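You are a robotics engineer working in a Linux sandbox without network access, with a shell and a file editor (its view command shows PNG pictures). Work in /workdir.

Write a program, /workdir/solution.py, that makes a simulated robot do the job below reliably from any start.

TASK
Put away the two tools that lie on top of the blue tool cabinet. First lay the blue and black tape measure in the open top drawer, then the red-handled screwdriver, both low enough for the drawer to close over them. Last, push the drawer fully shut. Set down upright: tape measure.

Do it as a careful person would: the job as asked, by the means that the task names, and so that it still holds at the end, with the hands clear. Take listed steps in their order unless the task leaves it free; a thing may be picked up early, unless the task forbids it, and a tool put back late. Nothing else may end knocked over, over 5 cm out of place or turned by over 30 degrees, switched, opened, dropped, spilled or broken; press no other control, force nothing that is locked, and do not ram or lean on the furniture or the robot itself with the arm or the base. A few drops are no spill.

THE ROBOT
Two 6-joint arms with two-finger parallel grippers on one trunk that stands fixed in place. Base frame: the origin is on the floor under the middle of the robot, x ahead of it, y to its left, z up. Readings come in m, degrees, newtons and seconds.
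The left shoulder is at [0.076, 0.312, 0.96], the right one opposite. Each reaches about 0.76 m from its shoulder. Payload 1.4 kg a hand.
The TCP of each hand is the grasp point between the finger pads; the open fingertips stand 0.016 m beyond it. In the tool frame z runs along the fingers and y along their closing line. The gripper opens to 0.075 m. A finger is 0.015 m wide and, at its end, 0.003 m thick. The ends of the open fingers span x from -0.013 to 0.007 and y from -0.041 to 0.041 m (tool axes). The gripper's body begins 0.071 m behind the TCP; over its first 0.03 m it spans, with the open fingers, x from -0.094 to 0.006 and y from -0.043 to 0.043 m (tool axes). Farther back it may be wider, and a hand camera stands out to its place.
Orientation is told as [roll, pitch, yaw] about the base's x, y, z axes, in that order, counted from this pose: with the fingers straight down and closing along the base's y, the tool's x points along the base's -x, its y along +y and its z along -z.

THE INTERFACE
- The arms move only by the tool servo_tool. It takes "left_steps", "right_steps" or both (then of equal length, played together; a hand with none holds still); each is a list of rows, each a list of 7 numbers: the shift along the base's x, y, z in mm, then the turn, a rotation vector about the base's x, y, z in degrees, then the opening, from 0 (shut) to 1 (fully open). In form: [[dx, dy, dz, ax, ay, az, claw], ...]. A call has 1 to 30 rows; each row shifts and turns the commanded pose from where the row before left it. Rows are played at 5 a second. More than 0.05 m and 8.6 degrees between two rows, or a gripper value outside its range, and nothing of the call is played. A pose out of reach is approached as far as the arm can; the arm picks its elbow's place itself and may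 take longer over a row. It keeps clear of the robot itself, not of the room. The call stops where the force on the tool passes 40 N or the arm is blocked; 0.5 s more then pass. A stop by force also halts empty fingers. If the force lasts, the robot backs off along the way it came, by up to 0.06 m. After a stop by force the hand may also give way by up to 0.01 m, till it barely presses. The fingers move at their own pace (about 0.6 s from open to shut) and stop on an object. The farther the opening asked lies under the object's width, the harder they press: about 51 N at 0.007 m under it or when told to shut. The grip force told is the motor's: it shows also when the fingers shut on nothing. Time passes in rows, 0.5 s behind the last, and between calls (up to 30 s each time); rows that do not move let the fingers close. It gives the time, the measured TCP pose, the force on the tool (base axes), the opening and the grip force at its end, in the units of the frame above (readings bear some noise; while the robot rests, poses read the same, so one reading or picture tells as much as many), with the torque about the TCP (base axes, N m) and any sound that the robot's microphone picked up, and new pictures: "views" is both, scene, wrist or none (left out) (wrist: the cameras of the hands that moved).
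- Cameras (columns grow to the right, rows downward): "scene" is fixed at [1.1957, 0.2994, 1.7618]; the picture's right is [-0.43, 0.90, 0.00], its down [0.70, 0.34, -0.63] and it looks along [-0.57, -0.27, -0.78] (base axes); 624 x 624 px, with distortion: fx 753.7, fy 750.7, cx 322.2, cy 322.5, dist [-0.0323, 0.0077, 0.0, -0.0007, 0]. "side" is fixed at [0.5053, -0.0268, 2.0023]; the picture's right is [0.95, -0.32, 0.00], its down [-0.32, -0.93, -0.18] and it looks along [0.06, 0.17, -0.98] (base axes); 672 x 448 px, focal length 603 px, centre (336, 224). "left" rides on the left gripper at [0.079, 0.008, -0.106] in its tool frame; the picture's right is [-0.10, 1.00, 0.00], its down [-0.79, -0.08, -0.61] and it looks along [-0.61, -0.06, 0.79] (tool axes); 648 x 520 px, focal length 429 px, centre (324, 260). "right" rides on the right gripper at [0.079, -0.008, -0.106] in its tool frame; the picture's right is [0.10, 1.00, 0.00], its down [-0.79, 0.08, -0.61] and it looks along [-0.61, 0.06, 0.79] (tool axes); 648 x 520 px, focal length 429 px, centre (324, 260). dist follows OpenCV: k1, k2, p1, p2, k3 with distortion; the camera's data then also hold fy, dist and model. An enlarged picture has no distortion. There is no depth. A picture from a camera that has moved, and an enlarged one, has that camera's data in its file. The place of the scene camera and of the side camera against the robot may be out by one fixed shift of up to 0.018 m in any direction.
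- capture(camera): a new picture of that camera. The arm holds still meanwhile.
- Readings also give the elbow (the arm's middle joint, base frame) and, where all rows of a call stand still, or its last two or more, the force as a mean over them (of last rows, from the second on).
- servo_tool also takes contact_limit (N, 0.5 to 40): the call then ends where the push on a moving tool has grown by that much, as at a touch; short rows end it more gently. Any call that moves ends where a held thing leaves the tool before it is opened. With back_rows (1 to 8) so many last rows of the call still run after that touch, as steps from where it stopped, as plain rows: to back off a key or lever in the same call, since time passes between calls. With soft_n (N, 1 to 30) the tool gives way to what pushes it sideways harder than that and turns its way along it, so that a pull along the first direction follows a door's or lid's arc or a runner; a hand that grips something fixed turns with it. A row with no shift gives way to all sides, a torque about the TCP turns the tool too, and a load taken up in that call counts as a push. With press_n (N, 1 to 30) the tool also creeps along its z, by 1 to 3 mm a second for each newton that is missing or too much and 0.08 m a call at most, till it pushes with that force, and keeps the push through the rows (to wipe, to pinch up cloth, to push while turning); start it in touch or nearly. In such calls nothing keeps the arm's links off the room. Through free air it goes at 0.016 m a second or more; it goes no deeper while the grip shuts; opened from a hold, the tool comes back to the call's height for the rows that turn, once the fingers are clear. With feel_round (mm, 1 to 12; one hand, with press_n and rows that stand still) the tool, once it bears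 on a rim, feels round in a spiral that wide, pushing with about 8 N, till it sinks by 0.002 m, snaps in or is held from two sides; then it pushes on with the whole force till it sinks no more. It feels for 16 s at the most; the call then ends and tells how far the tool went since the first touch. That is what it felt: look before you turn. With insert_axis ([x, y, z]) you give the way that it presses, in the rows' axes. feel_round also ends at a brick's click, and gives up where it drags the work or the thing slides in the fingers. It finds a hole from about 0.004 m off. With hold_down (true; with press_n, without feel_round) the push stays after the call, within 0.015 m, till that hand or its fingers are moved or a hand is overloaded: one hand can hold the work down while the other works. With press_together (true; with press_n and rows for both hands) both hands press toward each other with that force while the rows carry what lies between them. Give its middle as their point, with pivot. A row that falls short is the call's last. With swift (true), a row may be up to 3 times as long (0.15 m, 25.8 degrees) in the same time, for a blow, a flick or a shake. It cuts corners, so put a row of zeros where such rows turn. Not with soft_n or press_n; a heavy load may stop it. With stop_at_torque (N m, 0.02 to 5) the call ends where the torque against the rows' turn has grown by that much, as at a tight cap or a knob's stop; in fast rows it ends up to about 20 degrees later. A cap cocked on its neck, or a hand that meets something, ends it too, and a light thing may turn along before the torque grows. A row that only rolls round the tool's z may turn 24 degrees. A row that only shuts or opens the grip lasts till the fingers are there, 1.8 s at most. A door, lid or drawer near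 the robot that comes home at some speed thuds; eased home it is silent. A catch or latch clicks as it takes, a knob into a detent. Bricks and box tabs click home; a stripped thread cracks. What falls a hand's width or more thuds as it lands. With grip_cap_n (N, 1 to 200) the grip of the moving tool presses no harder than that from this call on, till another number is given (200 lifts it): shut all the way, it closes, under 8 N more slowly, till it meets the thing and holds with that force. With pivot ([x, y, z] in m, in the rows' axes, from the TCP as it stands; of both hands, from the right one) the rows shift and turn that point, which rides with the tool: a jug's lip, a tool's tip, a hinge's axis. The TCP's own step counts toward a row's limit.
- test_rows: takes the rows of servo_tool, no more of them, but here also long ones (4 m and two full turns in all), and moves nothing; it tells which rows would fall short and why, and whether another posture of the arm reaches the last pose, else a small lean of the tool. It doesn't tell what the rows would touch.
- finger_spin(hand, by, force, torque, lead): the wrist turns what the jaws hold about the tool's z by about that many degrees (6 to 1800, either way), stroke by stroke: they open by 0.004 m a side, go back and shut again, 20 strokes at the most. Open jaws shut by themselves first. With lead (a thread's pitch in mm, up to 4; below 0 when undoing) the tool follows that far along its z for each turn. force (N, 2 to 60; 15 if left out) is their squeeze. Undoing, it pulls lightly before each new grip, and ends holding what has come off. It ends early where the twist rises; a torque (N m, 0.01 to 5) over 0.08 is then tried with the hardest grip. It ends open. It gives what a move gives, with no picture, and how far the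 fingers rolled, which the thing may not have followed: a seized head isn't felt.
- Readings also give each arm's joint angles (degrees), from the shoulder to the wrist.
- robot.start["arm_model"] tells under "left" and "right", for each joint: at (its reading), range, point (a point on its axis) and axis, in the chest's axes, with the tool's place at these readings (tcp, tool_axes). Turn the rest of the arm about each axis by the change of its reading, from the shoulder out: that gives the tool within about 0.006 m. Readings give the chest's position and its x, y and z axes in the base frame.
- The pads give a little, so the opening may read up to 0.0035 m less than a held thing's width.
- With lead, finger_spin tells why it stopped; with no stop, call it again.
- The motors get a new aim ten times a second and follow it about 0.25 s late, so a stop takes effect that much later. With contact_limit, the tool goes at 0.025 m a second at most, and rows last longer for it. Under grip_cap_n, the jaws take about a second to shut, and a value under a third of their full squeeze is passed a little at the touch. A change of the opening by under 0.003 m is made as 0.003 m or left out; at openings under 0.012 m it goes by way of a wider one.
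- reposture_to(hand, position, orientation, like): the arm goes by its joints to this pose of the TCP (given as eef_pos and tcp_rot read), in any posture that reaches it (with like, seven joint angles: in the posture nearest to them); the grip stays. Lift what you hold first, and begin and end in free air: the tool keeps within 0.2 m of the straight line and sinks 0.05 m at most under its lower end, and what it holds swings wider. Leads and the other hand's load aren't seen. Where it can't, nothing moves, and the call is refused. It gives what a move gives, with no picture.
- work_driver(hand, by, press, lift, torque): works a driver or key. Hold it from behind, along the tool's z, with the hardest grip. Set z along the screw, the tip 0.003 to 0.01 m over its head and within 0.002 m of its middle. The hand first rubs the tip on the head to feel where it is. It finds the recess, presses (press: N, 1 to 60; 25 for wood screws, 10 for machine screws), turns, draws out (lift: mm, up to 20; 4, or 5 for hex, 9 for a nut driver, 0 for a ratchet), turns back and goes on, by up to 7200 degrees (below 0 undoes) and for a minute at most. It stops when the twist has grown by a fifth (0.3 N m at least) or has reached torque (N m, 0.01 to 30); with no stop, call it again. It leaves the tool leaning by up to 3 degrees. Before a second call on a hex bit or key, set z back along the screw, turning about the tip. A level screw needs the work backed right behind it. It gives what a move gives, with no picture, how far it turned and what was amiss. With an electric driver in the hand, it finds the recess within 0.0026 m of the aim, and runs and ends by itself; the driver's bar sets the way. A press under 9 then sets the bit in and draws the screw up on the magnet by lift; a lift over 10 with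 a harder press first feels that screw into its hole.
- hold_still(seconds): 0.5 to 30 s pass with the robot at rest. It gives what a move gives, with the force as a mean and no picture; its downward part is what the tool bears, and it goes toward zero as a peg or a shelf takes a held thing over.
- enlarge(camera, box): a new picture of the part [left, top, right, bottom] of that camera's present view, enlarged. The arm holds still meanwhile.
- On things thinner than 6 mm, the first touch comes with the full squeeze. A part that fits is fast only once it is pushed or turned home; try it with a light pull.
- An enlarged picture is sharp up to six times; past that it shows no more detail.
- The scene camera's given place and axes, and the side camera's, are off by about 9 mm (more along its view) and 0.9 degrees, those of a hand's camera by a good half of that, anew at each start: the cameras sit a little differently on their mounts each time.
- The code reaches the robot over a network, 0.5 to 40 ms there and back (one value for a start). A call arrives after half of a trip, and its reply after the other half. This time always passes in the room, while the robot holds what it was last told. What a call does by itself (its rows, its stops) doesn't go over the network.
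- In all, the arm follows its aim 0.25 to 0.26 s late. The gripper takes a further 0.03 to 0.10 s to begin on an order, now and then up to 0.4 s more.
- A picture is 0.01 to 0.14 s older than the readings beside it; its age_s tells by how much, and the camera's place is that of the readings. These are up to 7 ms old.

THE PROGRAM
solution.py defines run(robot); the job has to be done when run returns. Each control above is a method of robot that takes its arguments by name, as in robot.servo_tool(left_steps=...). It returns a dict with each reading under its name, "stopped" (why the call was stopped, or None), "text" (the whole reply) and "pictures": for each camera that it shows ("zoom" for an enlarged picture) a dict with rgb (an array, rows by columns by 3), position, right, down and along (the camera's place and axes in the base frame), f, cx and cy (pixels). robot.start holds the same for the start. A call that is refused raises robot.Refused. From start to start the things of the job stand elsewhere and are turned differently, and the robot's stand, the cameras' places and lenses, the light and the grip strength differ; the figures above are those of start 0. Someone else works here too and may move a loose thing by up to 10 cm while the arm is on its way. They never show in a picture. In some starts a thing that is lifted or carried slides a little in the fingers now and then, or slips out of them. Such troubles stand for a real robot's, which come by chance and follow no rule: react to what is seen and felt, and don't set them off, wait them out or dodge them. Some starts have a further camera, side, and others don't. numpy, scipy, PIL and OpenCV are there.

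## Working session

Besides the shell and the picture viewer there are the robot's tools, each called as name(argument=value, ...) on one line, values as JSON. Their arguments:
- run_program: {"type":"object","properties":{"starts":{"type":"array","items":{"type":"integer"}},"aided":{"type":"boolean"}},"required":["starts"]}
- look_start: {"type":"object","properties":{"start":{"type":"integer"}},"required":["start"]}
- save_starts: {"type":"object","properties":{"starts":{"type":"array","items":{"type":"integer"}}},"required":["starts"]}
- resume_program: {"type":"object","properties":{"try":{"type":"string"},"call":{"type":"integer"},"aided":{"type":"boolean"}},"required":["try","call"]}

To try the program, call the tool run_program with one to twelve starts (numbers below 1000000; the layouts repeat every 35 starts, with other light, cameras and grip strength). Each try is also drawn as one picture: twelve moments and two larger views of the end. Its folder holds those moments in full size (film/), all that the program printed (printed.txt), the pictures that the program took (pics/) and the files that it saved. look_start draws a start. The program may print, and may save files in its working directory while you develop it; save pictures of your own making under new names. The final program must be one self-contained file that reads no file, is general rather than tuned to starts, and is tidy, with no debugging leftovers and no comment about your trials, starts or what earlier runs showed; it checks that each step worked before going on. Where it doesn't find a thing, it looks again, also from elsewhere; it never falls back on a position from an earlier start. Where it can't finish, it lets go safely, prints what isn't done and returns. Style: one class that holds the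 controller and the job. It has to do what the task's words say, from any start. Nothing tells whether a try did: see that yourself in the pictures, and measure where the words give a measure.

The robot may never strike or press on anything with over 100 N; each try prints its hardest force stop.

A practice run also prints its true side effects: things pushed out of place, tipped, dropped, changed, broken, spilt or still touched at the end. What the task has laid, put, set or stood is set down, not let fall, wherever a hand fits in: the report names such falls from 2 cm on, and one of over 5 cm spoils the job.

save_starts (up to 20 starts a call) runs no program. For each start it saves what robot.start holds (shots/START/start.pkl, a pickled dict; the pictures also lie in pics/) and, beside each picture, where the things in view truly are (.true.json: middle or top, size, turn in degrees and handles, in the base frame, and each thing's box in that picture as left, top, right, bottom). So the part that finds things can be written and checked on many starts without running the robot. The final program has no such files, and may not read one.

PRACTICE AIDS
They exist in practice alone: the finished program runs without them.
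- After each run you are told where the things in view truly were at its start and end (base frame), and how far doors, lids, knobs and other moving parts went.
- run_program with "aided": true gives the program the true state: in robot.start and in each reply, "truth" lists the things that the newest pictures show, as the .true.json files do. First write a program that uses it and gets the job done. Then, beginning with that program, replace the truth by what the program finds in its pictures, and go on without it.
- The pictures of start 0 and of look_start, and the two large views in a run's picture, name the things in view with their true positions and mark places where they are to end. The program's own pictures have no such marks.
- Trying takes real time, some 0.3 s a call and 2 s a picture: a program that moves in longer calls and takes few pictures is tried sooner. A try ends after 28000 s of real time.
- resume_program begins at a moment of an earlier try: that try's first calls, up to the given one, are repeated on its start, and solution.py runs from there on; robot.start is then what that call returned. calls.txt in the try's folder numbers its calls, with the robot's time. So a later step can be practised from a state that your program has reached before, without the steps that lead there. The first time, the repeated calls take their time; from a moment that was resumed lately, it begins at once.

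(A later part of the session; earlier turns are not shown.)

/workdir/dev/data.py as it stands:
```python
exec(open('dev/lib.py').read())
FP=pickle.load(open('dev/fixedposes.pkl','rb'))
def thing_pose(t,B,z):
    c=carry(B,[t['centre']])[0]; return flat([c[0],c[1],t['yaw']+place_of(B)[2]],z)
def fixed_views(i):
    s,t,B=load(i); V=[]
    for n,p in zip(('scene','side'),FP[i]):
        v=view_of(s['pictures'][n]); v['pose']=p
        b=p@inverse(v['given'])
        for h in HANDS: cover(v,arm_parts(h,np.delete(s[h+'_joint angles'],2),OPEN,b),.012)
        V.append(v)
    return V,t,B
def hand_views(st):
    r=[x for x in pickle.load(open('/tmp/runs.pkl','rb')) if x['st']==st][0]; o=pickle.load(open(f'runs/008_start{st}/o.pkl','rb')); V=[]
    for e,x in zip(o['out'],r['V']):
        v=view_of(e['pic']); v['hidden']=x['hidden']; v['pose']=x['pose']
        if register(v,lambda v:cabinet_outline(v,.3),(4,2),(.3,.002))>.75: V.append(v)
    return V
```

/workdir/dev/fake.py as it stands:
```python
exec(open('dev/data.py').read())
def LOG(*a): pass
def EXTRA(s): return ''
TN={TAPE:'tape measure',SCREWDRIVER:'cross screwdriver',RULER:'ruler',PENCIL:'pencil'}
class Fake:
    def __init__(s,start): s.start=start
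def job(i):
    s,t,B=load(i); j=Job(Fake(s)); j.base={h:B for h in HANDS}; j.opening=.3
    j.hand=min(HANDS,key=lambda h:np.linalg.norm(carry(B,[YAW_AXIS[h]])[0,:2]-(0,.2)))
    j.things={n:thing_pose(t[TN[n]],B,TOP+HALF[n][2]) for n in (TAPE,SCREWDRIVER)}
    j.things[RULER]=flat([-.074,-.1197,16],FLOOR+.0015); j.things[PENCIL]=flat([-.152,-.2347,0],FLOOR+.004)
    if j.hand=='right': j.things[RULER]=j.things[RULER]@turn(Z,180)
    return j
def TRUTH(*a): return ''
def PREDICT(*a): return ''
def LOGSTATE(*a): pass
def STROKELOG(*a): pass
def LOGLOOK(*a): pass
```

```bash
cd /workdir && ls runs/038_start46 && ls runs/036_start46/pics | grep -c png && ls runs/036_start46/pics | grep png | sed -n 55,100p | tr '\n' ' ' && cat parts/p3_things.py
```

```text
calls.txt
film
film.png
pics
printed.txt
solution.py
z_left.png
z_scene.png
98
145_side.png 146_left.png 149_scene.png 150_side.png 151_left.png 167_scene.png 168_side.png 169_left.png 170_scene.png 171_side.png 172_left.png 176_scene.png 177_side.png 178_left.png 188_scene.png 189_side.png 190_left.png 204_scene.png 205_side.png 206_left.png 220_scene.png 221_side.png 222_left.png 237_scene.png 238_side.png 239_left.png 252_scene.png 253_side.png 254_left.png 267_scene.png 268_side.png 269_left.png 282_scene.png 283_side.png 284_left.png 298_scene.png 299_side.png 300_left.png 317_scene.png 318_side.png 319_left.png 326_scene.png 327_side.png 328_left.png 
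# ---------------------------------------------------------------- the things

# A thing's frame lies at its middle, with x along its length and z up as it normally rests.
# Its marks are patches of its surface: point, normal, colour, whether it has that colour, area.
IS_BLUE, IS_RED, IS_BRIGHT, IS_GREEN = range(4)


def marks(points, normals, colour, coloured, area):
    points = np.asarray(points, float).reshape(-1, 3)
    columns = [np.broadcast_to(value, len(points)) for value in (colour, coloured, area)]
    return np.c_[points, np.broadcast_to(normals, points.shape), np.transpose(columns)]


def hoop(axis, centre, radius, count):
    """Points on a circle about the axis, and their outward normals."""
    normals = turn(axis, np.arange(count) * 360 / count)[:, :3, (axis + 1) % 3]
    return np.asarray(centre) + radius * normals, normals


def tape_marks():
    """A dark case with a blue disc on each side, partly covered by a label or a clip, and a blue button."""
    parts, button = [], np.array([0.022, 0, 0.0275])
    for y in (-0.016, 0.015):
        centre, side = (-0.002, y, 0), (0, np.sign(y), 0)
        parts += [marks(hoop(Y, centre, 0.0225, 16)[0], side, IS_BLUE, 1, 65e-6),
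                  marks(hoop(Y, centre, 0.013, 8)[0], side, IS_BLUE, 0.6, 80e-6),
                  marks(hoop(Y, centre, 0.0325, 16)[0], side, IS_BLUE, 0, 65e-6),
                  marks(*hoop(Y, centre, 0.0265, 16), IS_BLUE, 0.8, 35e-6)]
    for y in (-0.006, 0.006):
        band = marks(*hoop(Y, (0, y, 0), 0.034, 14), IS_BLUE, 0, 150e-6)
        parts.append(band[np.linalg.norm(band[:, :3] - button, axis=1) > 0.014])
    points, normals = hoop(Z, (0, 0, 0), 0.0055, 6)
    slope = turn(Y, 40)
    parts.append(marks(carry(slope, points) + button, carry(slope, 0.7 * normals + [0, 0, 0.7]), IS_BLUE, 1, 90e-6))
    return np.vstack(parts)


def screwdriver_marks():
    """A handle that is red at both ends and dark between, and a bright shaft."""
    parts = [marks(hoop(X, (x, 0, 0), radius, 6)[0], (sign, 0, 0), IS_RED, True, area)
             for x, radius, sign, area in ((-0.101, 0.008, -1, 100e-6), (0.001, 0.008, 1, 60e-6))]
    for x, radius, red, length in ((-0.096, 0.014, True, 0.009), (-0.088, 0.015, True, 0.009),
                                   (-0.079, 0.015, False, 0.012), (-0.054, 0.015, False, 0.03),
                                   (-0.029, 0.013, False, 0.012), (-0.019, 0.012, True, 0.012),
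                                   (-0.005, 0.012, True, 0.012)):
        parts.append(marks(*hoop(X, (x, 0, 0), radius, 10), IS_RED, red, length * radius * 0.63))
    shaft = np.linspace((0.012, 0, -0.001), (0.085, 0, -0.003), 10)
    return np.vstack(parts + [marks(shaft, (0, 0, 0), IS_BRIGHT, True, 50e-6)])


def strip_marks(length, width, colour):
    """A coloured strip, seen from either face, with a margin around it that has not that colour."""
    x, y = grid(np.linspace(-1, 1, 21) * (length / 2 - 0.003), np.linspace(-1, 1, 5))
    border = np.resize([0.0008, 0.0025, 0.0045], len(x)) * np.minimum(width / 0.015, 1)
    y = np.sign(y) * (width / 2 + np.where(np.abs(y) == 1, border, -border))
    ends, sides = grid(np.array([-0.005, -0.001, 0.001, 0.005]) + length / 2, np.array([-0.3, 0, 0.3]) * width)
    x, y = np.r_[x, ends, -ends], np.r_[y, sides, sides]
    inside = (np.abs(x) < length / 2) & (np.abs(y) < width / 2)
    return np.vstack([marks(np.c_[x, y, 0 * x], (0, 0, side), colour, inside, length * width / inside.sum())
                      for side in (1, -1)])


def block(half, radius):
    """Spheres of one radius that fill a box of these half sizes."""
    axes = [np.linspace(radius - h, h - radius, int(np.ceil((h - radius) / radius / 0.8)) + 1) for h in half]
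    centres = np.stack(grid(*axes), -1)
    return np.c_[centres, np.full(len(centres), radius)]


TAPE, SCREWDRIVER, RULER, PENCIL = 'tape measure', 'screwdriver', 'ruler', 'pencil'
HALF = {TAPE: np.array([0.036, 0.016, 0.0335]), SCREWDRIVER: np.array([0.102, 0.017, 0.0155]),
        RULER: np.array([0.156, 0.017, 0.0015]), PENCIL: np.array([0.086, 0.004, 0.004])}
MARKS = {TAPE: tape_marks(), SCREWDRIVER: screwdriver_marks(),
         RULER: strip_marks(0.312, 0.034, IS_BLUE), PENCIL: strip_marks(0.15, 0.007, IS_GREEN)}
BOXES = {name: [[-half, half]] for name, half in HALF.items()}
BOXES[SCREWDRIVER] = [[-HALF[SCREWDRIVER], (0.002, 0.017, 0.0155)], [(0, -0.004, -0.007), (0.102, 0.004, 0.003)]]
BODY = {TAPE: block(HALF[TAPE], 0.016),
        SCREWDRIVER: np.vstack([beads((-0.086, 0, 0, 0.0165), (-0.011, 0, 0, 0.014), 6),
                                beads((0.008, 0, -0.001, 0.004), (0.098, 0, -0.003, 0.004), 9)]),
        RULER: np.vstack([beads((-0.154, y, 0, 0.002), (0.154, y, 0, 0.002), 24) for y in (-0.015, 0.015)]),
        PENCIL: beads((-0.082, 0, 0, 0.004), (0.082, 0, 0, 0.004), 14)}
CARRIED = dict(BODY, **{name: np.vstack([BODY[name], BODY[name] - (0, 0, drop, 0)])  # it may slide in the fingers
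                        for name, drop in ((TAPE, 0.03), (SCREWDRIVER, 0.015))})
AT_REST = [(TOP, 0, 0), (FLOOR, 0, 0)]  # attitudes: the height of the lowest corner, the pitch and the roll
SEATED = (TOP, 1.6, 0)                  # that of the ruler with its near end across the rim
FALLEN = {TAPE: [(level, 0, roll) for level in (TOP, FLOOR) for roll in (-90, 90)],
          SCREWDRIVER: [(TOP, -5, 0), (FLOOR, -15, 0), (FLOOR, 15, 0), (FLOOR, -35, 0), (FLOOR, 35, 0)],
          RULER: [(TOP, 4, 0), (TOP, 12, 0), (0.9, 15, 0), (TOP, 0, 90), (FLOOR, 0, 90)]
          + [(FLOOR, pitch, 0) for pitch in (10, 18, 26, 34, 42)]}
LEAST = {TAPE: (120, 0.45), SCREWDRIVER: (200, 0.42), RULER: (400, 0.3), PENCIL: (60, 0.15)}  # evidence, and its share


def surface_bounds(level, opening):
    """The corners of the mat on top, or of the part of the drawer's floor that lies in the open."""
    if level == TOP:
        return np.array([(RIM_WIDTH - HALF_WIDTH, RIM_WIDTH), (HALF_WIDTH - RIM_WIDTH, DEPTH - RIM_WIDTH)])
    return np.array([(-DRAWER_HALF_WIDTH, DRAWER_INSIDE - opening), (DRAWER_HALF_WIDTH, 0.0)])


def level_under(height):
    return np.where(height > TOP, TOP, FLOOR)


def room_within(spheres, bounds):
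    """How far the spheres keep inside the bounds, seen from above."""
    inside = np.minimum(spheres[..., :2] - bounds[0], bounds[1] - spheres[..., :2]).min(-1)
    return (inside - spheres[..., 3]).min(-1)


def prepare(view, opening):
    """Adds to a view whose pose is known how far each pixel can see, and maps of the things' colours."""
    boxes, looks = cabinet_boxes(opening)
    size, step = view['hidden'].shape[::-1], 4
    coarse = size[0] // step, size[1] // step
    pixels = (np.indices(coarse[::-1])[::-1].reshape(2, -1).T + 0.5) * size / coarse - 0.5
    box, depth = first_hits(view['pose'][:3, 3], rays(view, pixels), boxes)
    maps = np.minimum(depth, 9), np.isfinite(depth) & (looks[box] == OTHER), np.isfinite(depth) & (looks[box] != OTHER)
    depth, plain, painted = (cv2.resize(image.reshape(coarse[::-1]).astype(np.float32), size,
                                        interpolation=cv2.INTER_NEAREST) for image in maps)
    red, green, blue = np.moveaxis(view['rgb'], -1, 0)
    light = view['rgb'].mean(-1)
    around = cv2.medianBlur(np.clip(light, 0, 255).astype(np.uint8), 21)
    colours = [((blue - red) / (np.minimum(blue + red, 140) + 20) - 0.03) / 0.15,
               (view['red'] - 0.08) / 0.14, (light / (around + 10.0) - 1.05) / 0.3,
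               ((green - np.maximum(red, blue)) / (green + red + 20) - 0.02) / 0.06]
    view['colours'] = np.clip(np.stack(colours, -1), 0, 1).astype(np.float32)
    view['sight'] = cv2.dilate(depth, np.ones((5, 5)))
    view['plain'] = cv2.erode(plain, np.ones((9, 9))) > 0
    view['painted'] = cv2.dilate(painted, np.ones((5, 5)))


def evidence(views, name, poses):
    """For each pose of the thing, how well the views bear it out, and how well they could at best."""
    patches = MARKS[name]
    colour, coloured, area = patches[:, 6].astype(int), patches[:, 7], patches[:, 8]
    points = carry(poses, patches[:, :3])
    normals = patches[:, 3:6] @ np.swapaxes(poses[:, :3, :3], 1, 2)
    score, possible = np.zeros(len(poses)), np.zeros(len(poses))
    for view in views:
        pixels, depth = project(view, points.reshape(-1, 3))
        pixels, depth = pixels.reshape(points.shape[:2] + (2,)), depth.reshape(points.shape[:2])
        toward = view['pose'][:3, 3] - poses[:, :3, 3]
        distance = np.linalg.norm(toward, axis=1)
        facing = (normals @ (toward / distance[:, None])[..., None])[..., 0] + ~patches[:, 3:6].any(1)
        seen = (depth > 0.03) & (depth < sample(view['sight'], pixels) + 0.01) & (sample(view['hidden'], pixels) == 0)
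        seen &= (colour != IS_BLUE) | (sample(view['painted'], pixels) == 0)
        weight = 1e6 * area * np.maximum(facing, 0) * seen * np.minimum(view['focal'][0] / distance / 700, 2)[:, None]
        value = sample(view['colours'], pixels)[:, np.arange(len(patches)), colour]
        score += (weight * (coloured * (value - 0.4 * coloured) - 0.6 * (coloured == 0) * value)).sum(1)
        possible += (weight * coloured ** 2 * 0.6).sum(1)
    return score, possible


def lying(name, numbers):
    """Poses from six numbers each: a place, the height of the thing's lowest corner, its pitch and its roll."""
    attitude = turn(Y, numbers[..., 4]) @ turn(X, numbers[..., 5])
    return flat(numbers[..., :3], numbers[..., 3] + np.abs(attitude[..., 2, :3]) @ HALF[name]) @ attitude


def attitude_of(name, pose):
    """The height of the thing's lowest corner, its pitch and its roll."""
    up = pose[2, :3]
    return np.r_[pose[2, 3] - np.abs(up) @ HALF[name], np.degrees([-np.arcsin(up[X]), np.arctan2(up[Y], up[Z])])]


def guesses(views, name, attitudes, random):
    """Numbers for poses in these attitudes, each of which puts a coloured mark on a pixel of its colour."""
    patches, found = MARKS[name][(MARKS[name][:, 7] > 0) & (MARKS[name][:, 6] != IS_BRIGHT)], []
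    for view in views:
        coloured = view['colours'][..., int(patches[0, 6])] > 0.6
        pixels = np.argwhere(coloured & view['plain'] & (view['hidden'] == 0))[:, ::-1]
        pixels = random.choice(pixels, min(4 * len(pixels), 500 * len(attitudes)))
        numbers = np.c_[0 * pixels, random.uniform(-180, 180, len(pixels)), random.choice(attitudes, len(pixels))]
        spots = carry(lying(name, numbers), random.choice(patches, (len(pixels), 1))[..., :3])[:, 0]
        numbers[:, :2] = on_plane(view, pixels, spots[:, 2])[:, :2] - spots[:, :2]
        found.append(numbers)
    return np.vstack(found)


def supported(numbers, opening):
    """Whether the numbers put the thing's middle over the top or in the drawer, at a height at which it can lie."""
    place, level = numbers[:, :2], numbers[:, 3]
    top, drawer = surface_bounds(TOP, 0), surface_bounds(FLOOR, opening) + [(0, 0), (0, 0.1)]
    on_top, in_drawer = (((place > low) & (place < high)).all(1) for low, high in (top, drawer))
    return on_top & (level > TOP - 0.004) & (level < TOP + 0.03) | in_drawer & (level > FLOOR - 0.004) & (level < 0.93)


def search(views, name, known, may_have_fallen, opening, random):
    """The likeliest pose of the thing, and its evidence.

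    It most likely lies where it was known to be, else at rest somewhere else, and least likely as after a fall."""
    slide = np.array([0.008, 0.008, 0.5 / HALF[name][0], 1e-9, 1e-9, 1e-9])
    tumble = slide + (name != TAPE) * np.array([0, 0, 0, 0.004, 0.4 / HALF[name][0], 8 * (name == RULER)])
    results = [(0.0, None, 0.0, 0.0)]

    def rate(numbers):
        rating, possible = np.full(len(numbers), -1e5), supported(numbers, opening)
        rating[possible] = evidence(views, name, lying(name, numbers[possible]))[0]
        rolled = wrap(numbers[:, 5], 90) / (1 + 0.3 * np.abs(numbers[:, 4]))  # a level ruler lies on a face or an edge
        return rating - 30 * (name == RULER) * rolled ** 2

    def follow(starts, spread, trust):
        if len(starts):
            best = climb(rate, starts, spread, random)[None]
            poses = lying(name, best)
            results.append((trust * rate(best)[0], poses[0], *np.ravel(evidence(views, name, poses))))

    at_rest = False
    if known is not None:
        numbers = np.r_[place_of(known), attitude_of(name, known)]
        at_rest = np.abs((numbers[3:] - [*AT_REST, SEATED]) * (1000, 1, 1)).max(1).min() < 0.1
        spread = slide if at_rest else tumble
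        follow(numbers + random.normal(size=(200, 6)) * spread, spread, 1.5 if at_rest else 0.75)
    _, _, score, possible = results[-1]
    if not at_rest or score < max(3 * LEAST[name][0], 0.6 * possible):
        follow(guesses(views, name, AT_REST, random), slide, 1.0)
        if may_have_fallen and name in FALLEN:
            follow(guesses(views, name, FALLEN[name], random), tumble, 0.75)
    return max(results, key=lambda result: result[0])[1:]
```

```bash
cd /workdir && python3 - <<'E'
from PIL import Image
fs=['runs/036_start46/pics/172_left.png','runs/036_start46/pics/178_left.png','runs/036_start46/pics/190_left.png','runs/036_start46/pics/206_left.png','runs/038_start46/z_left.png','runs/038_start46/z_scene.png']
W=Image.new('RGB',(1500,800))
for i,f in enumerate(fs):
    im=Image.open(f).convert('RGB').resize((500,400)); W.paste(im,(500*(i%3),400*(i//3)))
W.save('view/m46.png')
E
cat parts/p4_plans.py | sed -n 1,90p
```

```text
# ---------------------------------------------------------------- grips and strokes

SPAN = {TAPE: OPEN, SCREWDRIVER: OPEN, RULER: 0.056}  # the fingers' gap before a grasp
PIVOTS = {TAPE: [0], SCREWDRIVER: [0, -10, 10, -20, 20], RULER: [0, -4, -8]}  # in the fingers, on being set down
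RELEASE = 0.052                                       # their gap on letting go
APPROACH, HOVER = 0.075, 0.135                        # the straight ways to a grasp and down into the drawer
BITE = 0.012                                          # how far the fingertips pass the ruler in a firm grip
PRESS = 0.014                                         # how far the command lies below a fingertip that presses
ROOMY, TIGHT = 0.009, 0.004                           # the least room that a plan may leave, at first and at last
NO_LOAD = np.zeros((0, 4))
SINKING, SHUTTING = np.array([0, 0, -1.0]), np.array([0, 1.0, 0])


def leaning(heading, tilt):
    """Tool orientations: the fingers point down and lean toward the heading, and they close across it."""
    return turn(Z, heading) @ turn(Y, -np.asarray(tilt, float)) @ DOWN


def fingertip_drop(tool, gap):
    """How far the lowest corner of the fingertips lies below the TCP."""
    corners = np.stack(grid((0.003, -0.01), (-gap / 2, gap / 2), [0.016]), -1)
    return -(corners @ tool[..., 2, :3, None])[..., 0].min(-1)


def finger_front(hand, tool):
    """How far the shut fingers reach ahead of the TCP, into the cabinet, at the height of the drawer's pull."""
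    spheres = np.vstack(gripper_parts(hand, 0)[:2])
    spheres = moved_spheres(tool, np.linspace(spheres[:-1], spheres[1:], 5).reshape(-1, 4))
    level = np.abs(spheres[..., 2] - PULL_HEIGHT) < 0.011
    return np.where(level, spheres[..., 1] + spheres[..., 3] - tool[..., None, 1, 3], -0.03).max(-1)


def bite(in_hand):
    """How far the fingertips reach beyond the lower face of the ruler, given its pose in the tool."""
    return -carry(inverse(in_hand), [FINGERTIP])[0, 2] - HALF[RULER][2]


def raised(pose, heights):
    """Each pose at each of these heights above itself, along a new last axis."""
    return shift(0, 0, np.asarray(heights, float)) @ pose[..., None, :, :]


def backed(pose, distances):
    """Each tool pose drawn back along the fingers by each of these distances, along a new last axis."""
    return pose[..., None, :, :] @ shift(0, 0, -np.asarray(distances, float))


def apart(poses, pose):
    """How far the gripper has to go from the pose to each of the poses."""
    points = [(0, 0, 0), (0.08, 0, -0.12), (-0.08, 0, -0.07)]
    return np.linalg.norm(carry(poses, points) - carry(pose, points), axis=-1).max(-1)


def grips(name):
    """Tool poses in the thing's frame before and after the fingers have squared it, and how poor each is."""
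    if name == RULER:
        tilts, spots = (45, 40, 50, 35, 55, 30, 60, 20, 10), (0.022, 0.036, 0.05, 0.075, 0.1, 0.13)
        tilt, spot, depth = grid(tilts, spots, (BITE, 0))
        tool = shift(spot - HALF[RULER][0], 0, -HALF[RULER][2] - depth) @ leaning(0, tilt) @ shift(*-FINGERTIP)
        return tool, tool, np.minimum(np.abs(tilt - 45) / 5 + np.abs(spot - 0.022) / 0.03, 3) + 3 * (depth == 0)
    tilts, spots = (np.arange(20, 56, 5), range(3)) if name == TAPE else (np.arange(10, 66, 5), range(5))
    end, slant, bank, tilt, spot = grid((0, 180), np.arange(-30, 31, 7.5), (-8, 0, 8), tilts, spots)
    tool = leaning(end, tilt)
    askew = turn(Z, slant) @ turn(X, bank) @ tool
    if name == TAPE:
        point = shift(-0.01 * (spot == 2) * np.cos(np.radians(end)), 0, 0.009 * spot - 0.003)
    else:
        along = np.choose(spot, (-0.046, -0.054, -0.062, -0.078, -0.015))
        point = shift(along, 0, fingertip_drop(askew, OPEN) - HALF[name][2] + 0.002)
    cost = (slant / 25) ** 2 + (bank / 10) ** 2 + ((tilt - 32) / 33) ** 2 + np.choose(spot, (0.3, 0.45, 0.6, 2, 3))
    return point @ askew, point @ tool, cost


# Seen from above, as complex numbers: the centre of friction, its radius, and the circles that make up the outline,
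# with their radii and the heights up to which the ruler's edge takes hold of them.
FOOTPRINT = {TAPE: (0.0, 0.034, np.add(*grid((-0.026, 0, 0.026), (-0.007j, 0.007j))), np.full(6, 0.008), np.ones(6)),
             SCREWDRIVER: (-0.016, 0.015, np.r_[np.linspace(-0.086, -0.012, 6), np.linspace(0.006, 0.097, 14)] + 0j,
                           np.r_[0.016, 0.016, 0.015, 0.015, 0.014, 0.012, np.full(14, 0.004)],
                           np.r_[np.full(6, 0.02), np.linspace(0.012, 0.007, 14)])}


def pushed(name, centre, facing, stroke, friction):
    """Where a thing's centre of friction goes, and how it faces, as the ruler moves along each stroke.

    The strokes tell, step by step, where the ruler's far end is, which way it points, and its height and gradient."""
    middle, radius, circles, radii, tops = FOOTPRINT[name]
    tips, directions, heights, gradient = stroke
    strokes = np.arange(len(tips))
    centre, facing = np.broadcast_to(centre, len(tips)), np.broadcast_to(facing, len(tips))
```

View /workdir/view/m46.png

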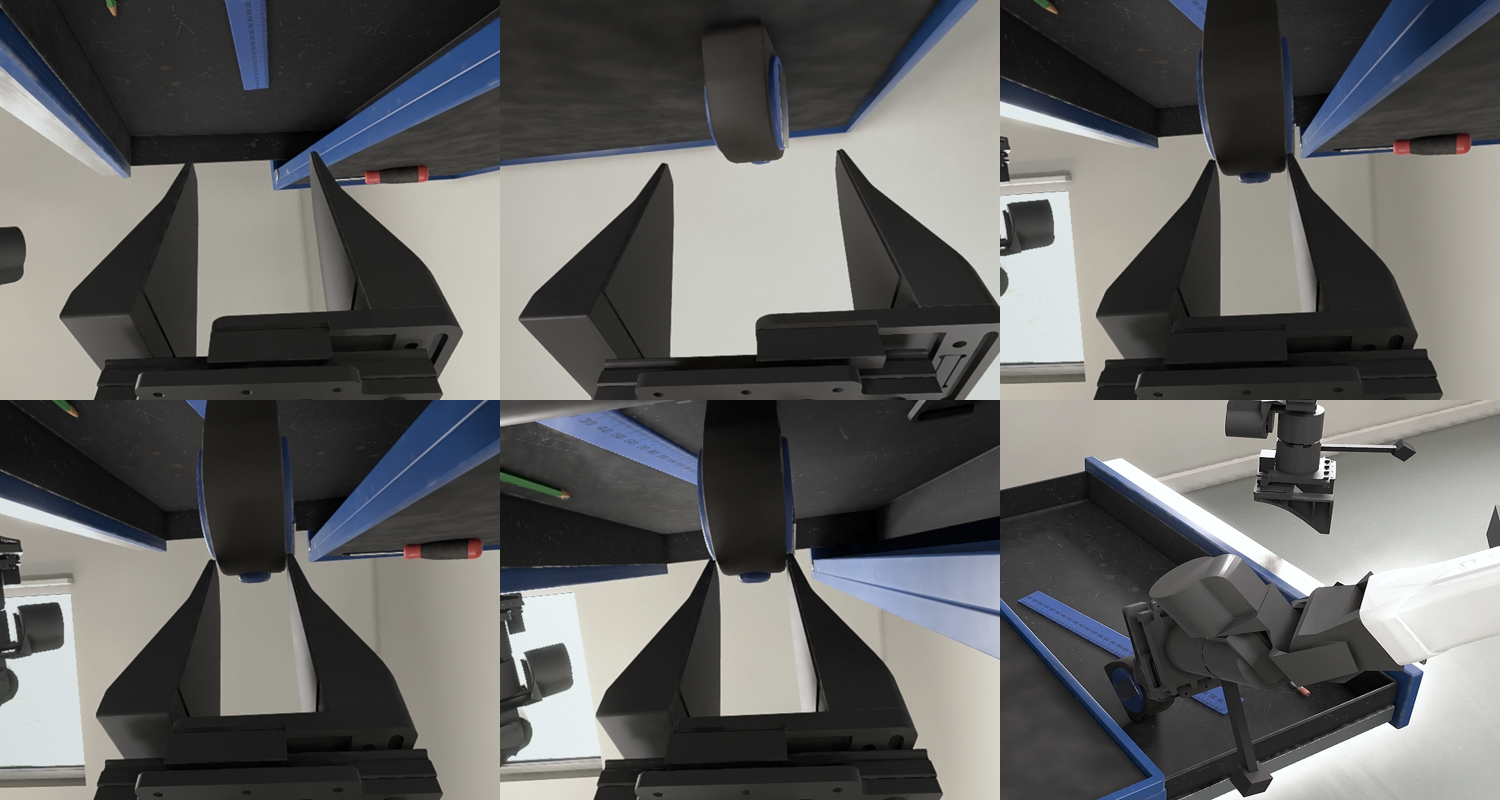

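```bash
cd /workdir && python3 - <<'E'
import glob,re
for name in ('tape measure','screwdriver'):
    out=[]
    for f in sorted(glob.glob('runs/*/log.txt')):
        held=None
        for l in open(f):
            if l.startswith('picked'): held=l.split()[1]
            if l.startswith('SETBACK') and 'slipped' in l: held=None
            if l.startswith('touch') and held==name.split()[0]:
                out.append((float(l.split()[1]),f.split('/')[1])); held=None
    print(name,len(out)); print(sorted([(round(a*1000),b) for a,b in out])[::-1][:22])
E
cat dev/replay.py | head -60; ls runs/037_start46/pics | head -8; cat runs/037_start46/pics/$(ls runs/037_start46/pics | grep left | grep json | head -1) | head -c 900
```

```text
exec(open('dev/fake.py').read())
import os
def LOG(*a): print(*a)
class Rep:
    def __init__(s,d,k,state):
        s.files=sorted((f for f in glob.glob(d+'/pics/*.png') if not os.path.basename(f).startswith('000_')),key=lambda f:int(os.path.basename(f).split('_')[0])); s.k=k; s.start=state
    def capture(s,camera):
        f=s.files[s.k]; s.k+=1; assert f.endswith(camera+'.png'),(f,camera)
        p=json.load(open(f[:-4]+'.json')); p['rgb']=cv2.imread(f)[:,:,::-1].copy(); return {'pictures':{camera:p}}
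def looks(run):
    d=sorted(glob.glob(f'runs/*{run}'))[-1]; return d,pickle.load(open(d+'/looks.pkl','rb'))
def at(run,n):
    d,L=looks(run); k,state,T0=L[n]; j=Job.__new__(Job); j.__dict__.update(state); j.robot=Rep(d,k,state['state']); return j
000_left.json
000_left.png
000_right.json
000_right.png
000_scene.json
000_scene.png
000_side.json
000_side.png
{"position": [0.228, 0.3068, 0.991], "right": [0.1046, 0.9945, -0.0059], "down": [0.782, -0.0786, 0.6183], "along": [0.6144, -0.0693, -0.7859], "f": 428.9, "cx": 324.0, "cy": 260.0, "age_s": 0.024}Traceback (most recent call last):
  File "<stdin>", line 10, in <module>
ValueError: could not convert string to float: 'True'
```

```bash
cd /workdir && python3 - <<'E'
import glob,re
for name in ('tape measure','screwdriver'):
    out=[]
    for f in sorted(glob.glob('runs/*/log.txt')):
        held=None
        for l in open(f):
            if l.startswith('picked'): held=l.split()[1]
            if l.startswith('SETBACK') and 'slipped' in l: held=None
            if l.startswith('touch') and held==name.split()[0]:
                try: out.append((float(l.split()[1]),f.split('/')[1]))
                except ValueError: pass
                held=None
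    print(name,len(out)); print(sorted([(round(a*1000),b) for a,b in out])[::-1][:24])
E
ls runs/*/looks.pkl | wc -l; cat dev/t_inspect.py; cat dev/fake.py | head -40
```

```text
tape measure 53
[(35, '033_start65'), (29, '020_start13'), (28, '027_start700005'), (24, '022_start50'), (22, '027_start35003'), (20, '019_start10'), (17, '032_start34'), (17, '025_start81'), (14, '022_start43'), (10, '027_start3502'), (9, '022_start37'), (8, '022_start44'), (6, '021_start6'), (6, '019_start12'), (5, '025_start85'), (4, '028_start70010'), (4, '022_start42'), (3, '033_start104'), (3, '028_start700005'), (3, '028_start117'), (3, '021_start7'), (3, '020_start1'), (2, '027_start1058'), (2, '025_start86')]
screwdriver 50
[(14, '037_start46'), (8, '025_start81'), (7, '033_start135'), (7, '021_start4'), (7, '019_start10'), (6, '022_start43'), (3, '027_start350004'), (3, '025_start70'), (2, '033_start69'), (2, '022_start45'), (2, '022_start37'), (1, '033_start65'), (1, '032_start34'), (1, '028_start700005'), (1, '022_start44'), (1, '022_start39'), (1, '019_start0'), (0, '032_start30'), (0, '027_start3502'), (-1, '033_start104'), (-1, '028_start14009'), (-1, '027_start35003'), (-1, '025_start86'), (-1, '022_start50')]
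66
exec(open('dev/replay.py').read())
import sys
def LOG(*a): pass
ims=[]; lab=[]
for run in sys.argv[1:]:
    d,L=looks(run)
    for n,(k,st,T0) in enumerate(L):
        if st['held']!=TAPE: continue
        j=at(run,n); V=j.look(); nominal=j.tool()@j.in_hand; j.inspect(V); est=j.tool()@j.in_hand
        line=[l for l in open(d+'/log.txt').read().split('looknr %d\n'%n)[1].split('\n') if l.startswith('inspect')][0]
        true=np.array([float(x) for x in line.split('TRUE [')[1].split(']')[0].split()])
        print(run,n,'nominal err',(1000*(nominal[:3,3]-true)).round(),'est err',(1000*(est[:3,3]-true)).round(),'tilt %.0f'%np.degrees(np.arccos(est[2,2])),line.split('yaw')[1].split('foot')[0])
        pts=carry(est,MARKS[TAPE][MARKS[TAPE][:,7]>0][:,:3])
        for v in (V[0],V[-1]):
            im=draw(v,pts); c=project(v,est[None,:3,3])[0][0].astype(int); r=50 if v is V[0] else 230
            ims.append(cv2.getRectSubPix(im,(2*r,2*r),(float(c[0]),float(c[1])))); lab.append(run[4:]+' %d'%n)
sheet(ims[:18],6,260,labels=lab)
exec(open('dev/data.py').read())
def LOG(*a): pass
def EXTRA(s): return ''
TN={TAPE:'tape measure',SCREWDRIVER:'cross screwdriver',RULER:'ruler',PENCIL:'pencil'}
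class Fake:
    def __init__(s,start): s.start=start
def job(i):
    s,t,B=load(i); j=Job(Fake(s)); j.base={h:B for h in HANDS}; j.opening=.3
    j.hand=min(HANDS,key=lambda h:np.linalg.norm(carry(B,[YAW_AXIS[h]])[0,:2]-(0,.2)))
    j.things={n:thing_pose(t[TN[n]],B,TOP+HALF[n][2]) for n in (TAPE,SCREWDRIVER)}
    j.things[RULER]=flat([-.074,-.1197,16],FLOOR+.0015); j.things[PENCIL]=flat([-.152,-.2347,0],FLOOR+.004)
    if j.hand=='right': j.things[RULER]=j.things[RULER]@turn(Z,180)
    return j
def TRUTH(*a): return ''
def PREDICT(*a): return ''
def LOGSTATE(*a): pass
def STROKELOG(*a): pass
def LOGLOOK(*a): pass
```

```bash
cd /workdir && python3 dev/show.py 037_start46 1 305 730 | grep -E "at stroke|in stroke|^[0-9]+ stroke|spot sd" | cut -c1-190; sed -n 90,183p parts/p4_plans.py; sed -n 238,268p parts/p6_job.py
```

```text
309 stroke [18.436 0.02 0.603 0.149 18.994 5.568 2.932] [-0.545] predict (0.165 0.145 -94) (0.172 0.168 -56)
319 stroke [19.136 0.018 0.118 0.15 17.883 5.557 3.736] [-0.53] predict (0.178 0.163 -13) (0.171 0.170 -56)
327 at stroke TRUE [0.21 -0.039 0.993] yaw 48 tilt 86 f0.9610 | e [-11 2 3] yaw 2
334 in stroke TRUE [0.146 0.022 1.001] yaw 64 tilt 87 f0.9710 | e [-14 3 2] yaw 2 lag [10 -10 20]
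336 stroke [16.043 0.034 8.506 0.15 24.288 4.653 0.189] [-0.485] predict (0.170 0.154 -13) (0.173 0.161 -42)
341 stroke [16.38 0.03 5.963 0.15 26.265 5.204 9.662] [-0.47] predict (0.174 0.161 -5) (0.174 0.161 -36)
350 at stroke TRUE [0.192 -0.034 1.001] yaw 48 tilt 81 f0.9710 | e [2 2 -1] yaw -1
357 in stroke TRUE [0.139 0.018 1.013] yaw 73 tilt 81 f0.9870 | e [0 2 -3] yaw -0 lag [5 -4 27]
360 stroke [19.541 0.027 4.68 0.15 24.155 5.308 8.266] [-0.495] predict (0.161 0.144 -90) (0.170 0.167 -46)
366 stroke [23.706 -0.001 -10.244 0.15 19.903 4.183 3.114] [-0.495] predict (0.170 0.157 -18) (0.138 0.189 -39)
375 at stroke TRUE [0.2 -0.052 0.995] yaw 54 tilt 88 f0.9660 | e [-6 -1 -0] yaw 0
383 in stroke TRUE [0.158 0.022 0.998] yaw 71 tilt 89 f0.9720 | e [-11 2 -3] yaw 1 lag [15 -11 12]
385 spot sd True 1306 0.87 [0.186 0.139 -51.453 0.96 0 -0] TRUE [0.19 0.137 0.975] yaw -55 tilt 22 f0.9540 | e [-3 3 1] yaw 4
385 stroke [22.533 0.01 -4.736 0.15 21.031 3.811 3.085] [-0.47] predict (0.171 0.168 2) (0.141 0.186 -40)
390 stroke [24.283 0.003 -8.504 0.15 19.511 3.909 2.941] [-0.452] predict (0.169 0.165 -2) (0.133 0.189 -36)
396 at stroke TRUE [0.202 -0.049 0.995] yaw 55 tilt 89 f0.9680 | e [-4 0 -1] yaw -0
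403 in stroke TRUE [0.152 0.022 0.998] yaw 72 tilt 90 f0.9730 | e [-9 3 -1] yaw 0 lag [15 -10 12]
405 stroke [13.64 0.019 -21.727 0.13 18.715 5.33 6.282] [-0.418] predict (0.118 0.197 -16) (0.118 0.197 -16)
411 stroke [10.627 0.023 -19.012 0.135 20.725 4.876 12.516] [-0.407] predict (0.116 0.200 -18) (0.116 0.200 -18)
418 at stroke TRUE [0.168 -0.041 0.997] yaw 42 tilt 80 f0.9670 | e [-3 2 -1] yaw -0
424 in stroke TRUE [0.165 0.05 0.995] yaw 62 tilt 81 f0.9670 | e [-5 2 -0] yaw 0 lag [4 -3 13]
426 stroke [3.93 0.045 -9.664 0.136 28.23 3.878 8.46] [-0.428] predict (0.119 0.200 -14) (0.118 0.199 -16)
431 stroke [9.619 0.029 -20.586 0.137 20.312 4.151 11.561] [-0.405] predict (0.125 0.198 -2) (0.119 0.196 -13)
436 stroke [9.095 0.028 -22.08 0.139 20.754 4.179 11.275] [-0.4] predict (0.131 0.196 1) (0.122 0.195 -11)
442 at stroke TRUE [0.163 -0.039 0.998] yaw 40 tilt 83 f0.9690 | e [1 4 -2] yaw 0
448 in stroke TRUE [0.166 0.058 0.995] yaw 60 tilt 83 f0.9670 | e [-1 3 -2] yaw 1 lag [3 -3 12]
493 stroke [14.266 0.017 -13.421 0.135 13.575 4.724 17.835] [-0.456] predict (0.104 0.214 -30) (0.104 0.214 -30)
506 stroke [8.775 0.031 -13.078 0.15 22.434 5.456 12.472] [-0.413] predict (0.103 0.211 -19) (0.103 0.211 -19)
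513 at stroke TRUE [0.163 -0.038 0.998] yaw 40 tilt 78 f0.9680 | e [2 5 -5] yaw -0
521 in stroke TRUE [0.148 0.055 0.998] yaw 62 tilt 78 f0.9700 | e [-1 6 -4] yaw -0 lag [4 -5 9]
523 stroke [5.054 0.036 -9.255 0.15 28.387 4.804 9.072] [-0.429] predict (0.102 0.211 -19) (0.102 0.211 -19)
528 stroke [6.077 0.037 -10.485 0.15 27.595 4.896 12.26] [-0.401] predict (0.103 0.210 -18) (0.103 0.210 -18)
536 at stroke TRUE [0.153 -0.028 1] yaw 38 tilt 79 f0.9700 | e [6 3 -7] yaw -1
543 in stroke TRUE [0.151 0.051 0.997] yaw 65 tilt 80 f0.9700 | e [3 7 -5] yaw -1 lag [6 -5 10]
546 stroke [24.807 0.001 -14.705 0.136 11.756 5.464 7.483] [-0.429] predict (0.160 0.142 -104) (0.108 0.207 -35)
551 stroke [9.187 0.03 -13.274 0.149 23.272 5.056 13.805] [-0.397] predict (0.101 0.210 -18) (0.101 0.210 -18)
556 stroke [8.236 0.033 -10.761 0.146 26.366 4.897 12.072] [-0.394] predict (0.103 0.210 -21) (0.103 0.210 -21)
562 at stroke TRUE [0.163 -0.03 0.999] yaw 39 tilt 82 f0.9670 | e [2 -2 -3] yaw 0
569 in stroke TRUE [0.158 0.044 0.992] yaw 63 tilt 82 f0.9610 | e [-1 3 -3] yaw 1 lag [11 -12 5]
571 spot sd True 1363 0.88 [0.117 0.206 -27.639 0.956 0.239 0] TRUE [0.12 0.205 0.975] yaw -29 tilt 22 f0.9540 | e [-2 1 -3] yaw 1
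571 stroke [-26.025 0.036 11.163 0.142 8.418 6.295 13.397] [-0.248] predict (0.118 0.142 11) (0.120 0.142 9)
585 stroke [-23.385 0.043 14.4 0.15 7.074 8.278 12.043] [-0.231] predict (0.123 0.139 15) (0.119 0.139 14)
594 at stroke TRUE [-0.021 0.276 0.994] yaw 14 tilt 75 f0.9600 | e [-2 -5 7] yaw -0
602 in stroke TRUE [-0.03 0.152 0.995] yaw 8 tilt 75 f0.9600 | e [-1 -7 5] yaw -1 lag [-3 9 8]
604 spot sd True 894 0.93 [0.118 0.156 19.024 0.96 0 -0] TRUE [0.12 0.155 0.975] yaw 17 tilt 22 f0.9540 | e [-2 1 0] yaw 2
604 stroke [37.448 0.013 -4.029 0.15 -5.597 5.729 15.594] [-0.152] predict (0.013 0.198 54) (0.014 0.200 55)
618 stroke [39.895 0.011 -5.888 0.15 -8.445 6.115 14.603] [-0.14] predict (0.012 0.198 57) (0.013 0.201 58)
625 at stroke TRUE [0.128 -0.007 0.997] yaw 72 tilt 79 f0.9610 | e [-2 2 -3] yaw 1
633 in stroke TRUE [-0.023 0.047 0.996] yaw 61 tilt 80 f0.9600 | e [-4 6 -3] yaw 3 lag [10 -9 7]
635 spot sd True 1249 0.84 [0.048 0.192 -19.448 0.956 0.816 -0] TRUE [0.054 0.191 0.975] yaw -20 tilt 0 f0.9600 | e [-6 0 -2] yaw 1
635 stroke [16.166 -0.006 -18.836 0.137 10.513 7.343 19.936] [-0.141] predict (-0.005 0.247 55) (-0.006 0.250 60)
640 stroke [30.441 0.023 -14.888 0.15 21.218 3 11.87] [-0.134] predict (-0.051 0.215 8) (-0.051 0.215 9)
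646 stroke [31.557 0.021 -15.624 0.15 20.011 3.067 12.253] [-0.122] predict (-0.053 0.215 8) (-0.053 0.215 9)
654 at stroke TRUE [0.121 0.022 1.003] yaw 70 tilt 83 f0.9790 | e [-1 -2 -4] yaw -0
661 in stroke TRUE [0.058 0.097 0.998] yaw 89 tilt 84 f0.9750 | e [-4 2 -4] yaw 0 lag [4 -2 16]
663 stroke [23.336 0.042 -4.846 0.15 30 3 17.797] [-0.142] predict (-0.054 0.215 6) (-0.054 0.215 6)
668 stroke [23.815 0.04 -8.561 0.15 27.095 3 17.346] [-0.13] predict (-0.049 0.215 9) (-0.049 0.215 9)
675 at stroke TRUE [0.105 0.029 0.992] yaw 63 tilt 80 f0.9680 | e [0 -1 -5] yaw -1
682 in stroke TRUE [0.06 0.099 0.994] yaw 89 tilt 81 f0.9720 | e [-3 1 -4] yaw -0 lag [3 -1 13]
685 stroke [30.324 0.025 -12.329 0.15 22.213 3 16.931] [-0.129] predict (-0.058 0.216 6) (-0.058 0.216 6)
690 stroke [30.144 0.025 -13.962 0.15 20.415 3 22.816] [-0.123] predict (-0.055 0.218 6) (-0.055 0.217 7)
696 at stroke TRUE [0.122 0.019 0.993] yaw 68 tilt 76 f0.9700 | e [-3 3 -6] yaw 1
704 in stroke TRUE [0.059 0.097 0.994] yaw 89 tilt 77 f0.9720 | e [-6 6 -5] yaw 0 lag [2 1 11]
706 stroke [31.012 0.023 -13.975 0.15 20.609 3 19.976] [-0.135] predict (-0.055 0.215 8) (-0.055 0.215 8)
712 stroke [31.123 0.02 -17.314 0.15 19.247 3 22.573] [-0.126] predict (-0.053 0.216 8) (-0.053 0.216 8)
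721 at stroke TRUE [0.121 0.017 0.991] yaw 70 tilt 77 f0.9670 | e [-1 0 -6] yaw -0
728 in stroke TRUE [0.059 0.097 0.991] yaw 88 tilt 78 f0.9670 | e [-5 4 -6] yaw 1 lag [3 -2 7]
730 spot sd True 1071 0.71 [0.004 0.205 -10.363 0.96 0 -0] TRUE [0.008 0.207 0.975] yaw -10 tilt 0 f0.9600 | e [-4 -2 1] yaw -0
730 stroke [-47.14 0.05 24.866 0.15 9.989 7.646 11.514] [-0.096] predict (-0.032 0.100 -8) (-0.052 0.108 1)
    centre, facing = np.broadcast_to(centre, len(tips)), np.broadcast_to(facing, len(tips))
    centres, facings = [centre], [facing]
    for tip, along, height, motion in zip(tips.T[1:], directions.T[1:], heights.T[1:], np.diff(tips).T):
        for _ in range(2):
            spots = (centre[:, None] + facing[:, None] * (circles - middle) - tip[:, None]) / along[:, None]
            away = spots - np.minimum(spots.real, 0)
            edge = np.maximum(height, 0)[:, None] - gradient * np.minimum(spots.real, 0)
            depth = np.where(edge < tops, radii + 0.0015 - np.abs(away), 0)
            deepest = strokes, depth.argmax(1)
            normal = np.exp(1j * np.angle(away[deepest])) * along
            lever = facing * (circles - middle)[deepest[1]] - radii[deepest[1]] * normal
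            turning = (normal * lever.conj()) / radius
            push = np.maximum(depth[deepest], 0) / (1 + turning.imag ** 2)
            slip = (motion / normal).imag - push * turning.imag * turning.real
            drag = np.clip(slip / (1 + turning.real ** 2), -friction * push, friction * push)
            centre = centre + normal * (push + 1j * drag)
            facing = facing * np.exp(1j * (push * turning.imag + drag * turning.real) / radius)
            motion = 0 * motion
        centres.append(centre)
        facings.append(facing)
    return np.transpose(centres), np.transpose(facings)


def on_mat(name, pose):
    """A thing's centre of friction and the way it faces."""
    facing = np.exp(1j * np.radians(place_of(pose)[..., 2]))
    return pose[..., 0, 3] + 1j * pose[..., 1, 3] + facing * FOOTPRINT[name][0], facing


def shortfall(centres, facings, goals):
    """How far a thing has to be pushed and turned to lie amid the goals."""
    distances = np.abs(centres[:, None] - goals[0]) + 0.06 * np.abs(np.angle(facings[:, None] / goals[1]))
    return np.sort(distances)[:, :8].mean(1)


# A stroke's numbers: the ruler's angle to the arm, how far its end passes the thing, the angle between the stroke and
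# the ruler's normal, the stroke's length, how far the ruler turns on the way, its slope and its lean.
STROKE_LOW = np.array([-120, -0.01, -45, 0.03, -30, 3, 0])
STROKE_HIGH = np.array([120, 0.11, 45, 0.15, 30, 10, 30])
STANDOFF = 0.018


def strokes(name, centre, facing, axis, numbers, steps):
    """The strokes with these numbers, and the poses of the ruler on its edge along them.

    The ruler's far end bears lightly on the mat, but for where the ruler has to pass over the rim."""
    angle, overshoot, swerve, length, twist, slope, lean = np.clip(numbers, STROKE_LOW, STROKE_HIGH).T[..., None]
    middle, _, circles, radii, _ = FOOTPRINT[name]
    side, share, gradient = np.where(angle > 0, 1, -1), np.linspace(0, 1, steps), np.tan(np.radians(slope))
    along = np.exp(1j * (np.angle(centre - axis) + np.radians(angle)))
    spots = facing * (circles - middle) / along
    behind = np.where(spots.real - radii < overshoot + STANDOFF, radii - side * spots.imag, 0).max(1, keepdims=True)
    heading = 1j * side * np.exp(1j * side * np.radians(swerve))
    tips = centre + along * (overshoot - 1j * side * (behind + STANDOFF) + heading * length * share)
    directions = along * np.exp(1j * side * np.radians(twist) * share)
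    back = np.linspace(0, 0.2, 11)
    edge = tips[..., None] - back * directions[..., None]
    off_mat = (np.abs(edge.real) > HALF_WIDTH - 0.022) | (np.abs(edge.imag - DEPTH / 2) > DEPTH / 2 - 0.022)
    heights = np.where(off_mat, 0.011 - back * gradient[..., None], -1).max(-1, initial=-0.005)
    attitude = turn(Z, np.degrees(np.angle(directions))) @ turn(Y, slope) @ turn(X, -side * (90 - lean))
    corner = shift(-HALF[RULER][0], -side * HALF[RULER][1], 0)
    return (tips, directions, heights, gradient), shift(tips.real, tips.imag, TOP + heights) @ attitude @ corner


def stroke_cost(name, centre, facing, axis, numbers, goals, others):
    """What is left to do after each stroke, over the likely errors; more if the thing is jammed or missed."""
    (tips, directions, heights, gradient), _ = strokes(name, centre, facing, axis, numbers, 40)
    middle, _, circles, radii, _ = FOOTPRINT[name]
    costs = []
    for slide, skew, friction in ((0.016, 5, 0.2), (-0.006, -5, 0.2), (0.016, -5, 0.5), (-0.006, 5, 0.5)):
        centres, facings = pushed(name, centre + slide * directions[:, 0], facing * np.exp(1j * np.radians(skew)),
                                  (tips, directions, heights + 0.004 * (skew > 0), gradient), friction)
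        spots = centres[:, ::13, None] + facings[:, ::13, None] * (circles - middle)
        spheres = np.stack(np.broadcast_arrays(spots.real, spots.imag, TOP + 0.015, radii), -1)
        room = np.minimum(room_within(spheres, surface_bounds(TOP, 0)), gaps(spheres, others).min(-1))
        cramped = np.maximum(0.04 - room, 0)
        too_far = np.maximum(np.abs(centres[:, -1] - axis) - 0.88, 0)
        left = shortfall(centres[:, -1], facings[:, -1], goals) + 4 * too_far
        still = np.maximum(0.04 - np.abs(spots[:, -1] - spots[:, 0]).max(1), 0)
        costs.append(left + 2 * cramped[:, -1] + 2 * (cramped.max(1) - cramped[:, 0]) + 1.5 * still)
    passing = np.abs(tips - centres) * gradient + np.maximum(heights, 0)
    too_high = np.maximum(passing[:, 10:].mean(1) - 0.008, 0)
    return (np.mean(costs, 0) + np.max(costs, 0)) / 2 + 0.05 * np.abs(tips[:, -1] - tips[:, 0]) + 6 * too_high


def paced(hand, corners, pace):
    """Joint angles along a path through the corners, a row apart: the hand goes about pace metres in each."""
    fine = np.vstack([np.linspace(one, other, 40) for one, other in zip(corners, corners[1:])])
    tools = links(hand, fine)[3]
    points = carry(tools, [(0, 0, 0), (0.2, 0, -0.15), (-0.1, 0, 0.1), (0, 0.2, -0.15)])
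    effort = np.r_[0, np.cumsum(np.linalg.norm(np.diff(points, axis=0), axis=-1).max(1) / pace + 1e-9)]
    share = np.linspace(0, 1, int(effort[-1] * 1.2) + 3)[1:]
    eased = effort[-1] * (share - 0.2 * np.sin(2 * np.pi * share) / (2 * np.pi))
    return np.transpose([np.interp(eased, effort, angles) for angles in fine.T])
            tools = tool_poses(numbers, 4)
            paths = np.concatenate([tools, above @ tools[:, [0, -1]]], 1)
            rating = 0.01 * (self.merit(paths, obstacles, self.gap(), NO_LOAD) + self.staying(paths[:, -2])
                             + np.minimum(numbers[:, 6], 12) / 6)
            fits = np.flatnonzero(np.isfinite(rating))
            ruler = moved_spheres(tools[fits] @ self.in_hand, BODY[RULER])
            room = np.minimum(self.clearance(self.solve(tools[fits, 0])[0], target, load=NO_LOAD),
                              gaps(ruler, others).min((1, 2), initial=1))
            rating[fits] -= stroke_cost(name, centre, facing, axis, numbers[fits], goals, others) + 9 * (room < 0.02)
            return rating

        starts = self.random.uniform(STROKE_LOW, STROKE_HIGH, (30000, len(STROKE_LOW)))
        starts = np.vstack([self.stroke, starts[self.solve(tool_poses(starts, 2))[1].min(1) > 3][:1500]])
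        spread = (STROKE_HIGH - STROKE_LOW) * (0.04, 0.1, 0.15, 0.15, 0.15, 0.2, 0.2)
        self.stroke = np.clip(climb(rate, starts, spread, self.random), STROKE_LOW, STROKE_HIGH)
        if rate(self.stroke[None])[0] < -9:
            raise Setback(f'the ruler does not reach the {name}')
        tools = tool_poses(self.stroke[None], int(self.stroke[3] / 0.005) + 2)[0]
        LOG('stroke', self.stroke.round(3), rate(self.stroke[None]).round(3), PREDICT(self, name))
        return above @ tools[0], tools

    def plan_drag(self, worth):
        """Plans how one fingertip presses on the ruler and slides it to a pose that is worth more."""
        ruler, others = self.things[RULER], [(pose, BOXES[name]) for name, pose in self.things.items() if name != RULER]
        ways = np.multiply(*grid((0, 0.025, 0.04, 0.06, 0.09), np.exp(1j * np.radians(np.arange(0, 360, 15)))))
        ends = shift(ways.real, ways.imag, 0) @ ruler
        spheres, bounds = moved_spheres(ends, BODY[RULER]), surface_bounds(level_under(ruler[2, 3]), self.opening)
        room = np.minimum(room_within(spheres, bounds), gaps(spheres, others).min(-1))
        gain = worth(ends) + 100 * np.minimum(room, 0.015)
        way, spot, swing, tilt, roll = grid(np.flatnonzero(gain > gain[0] + 0.3), np.linspace(-0.14, 0.1, 9),
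                                            (-15, 0, 15), np.arange(28, 74, 5), (-90, 90))
```

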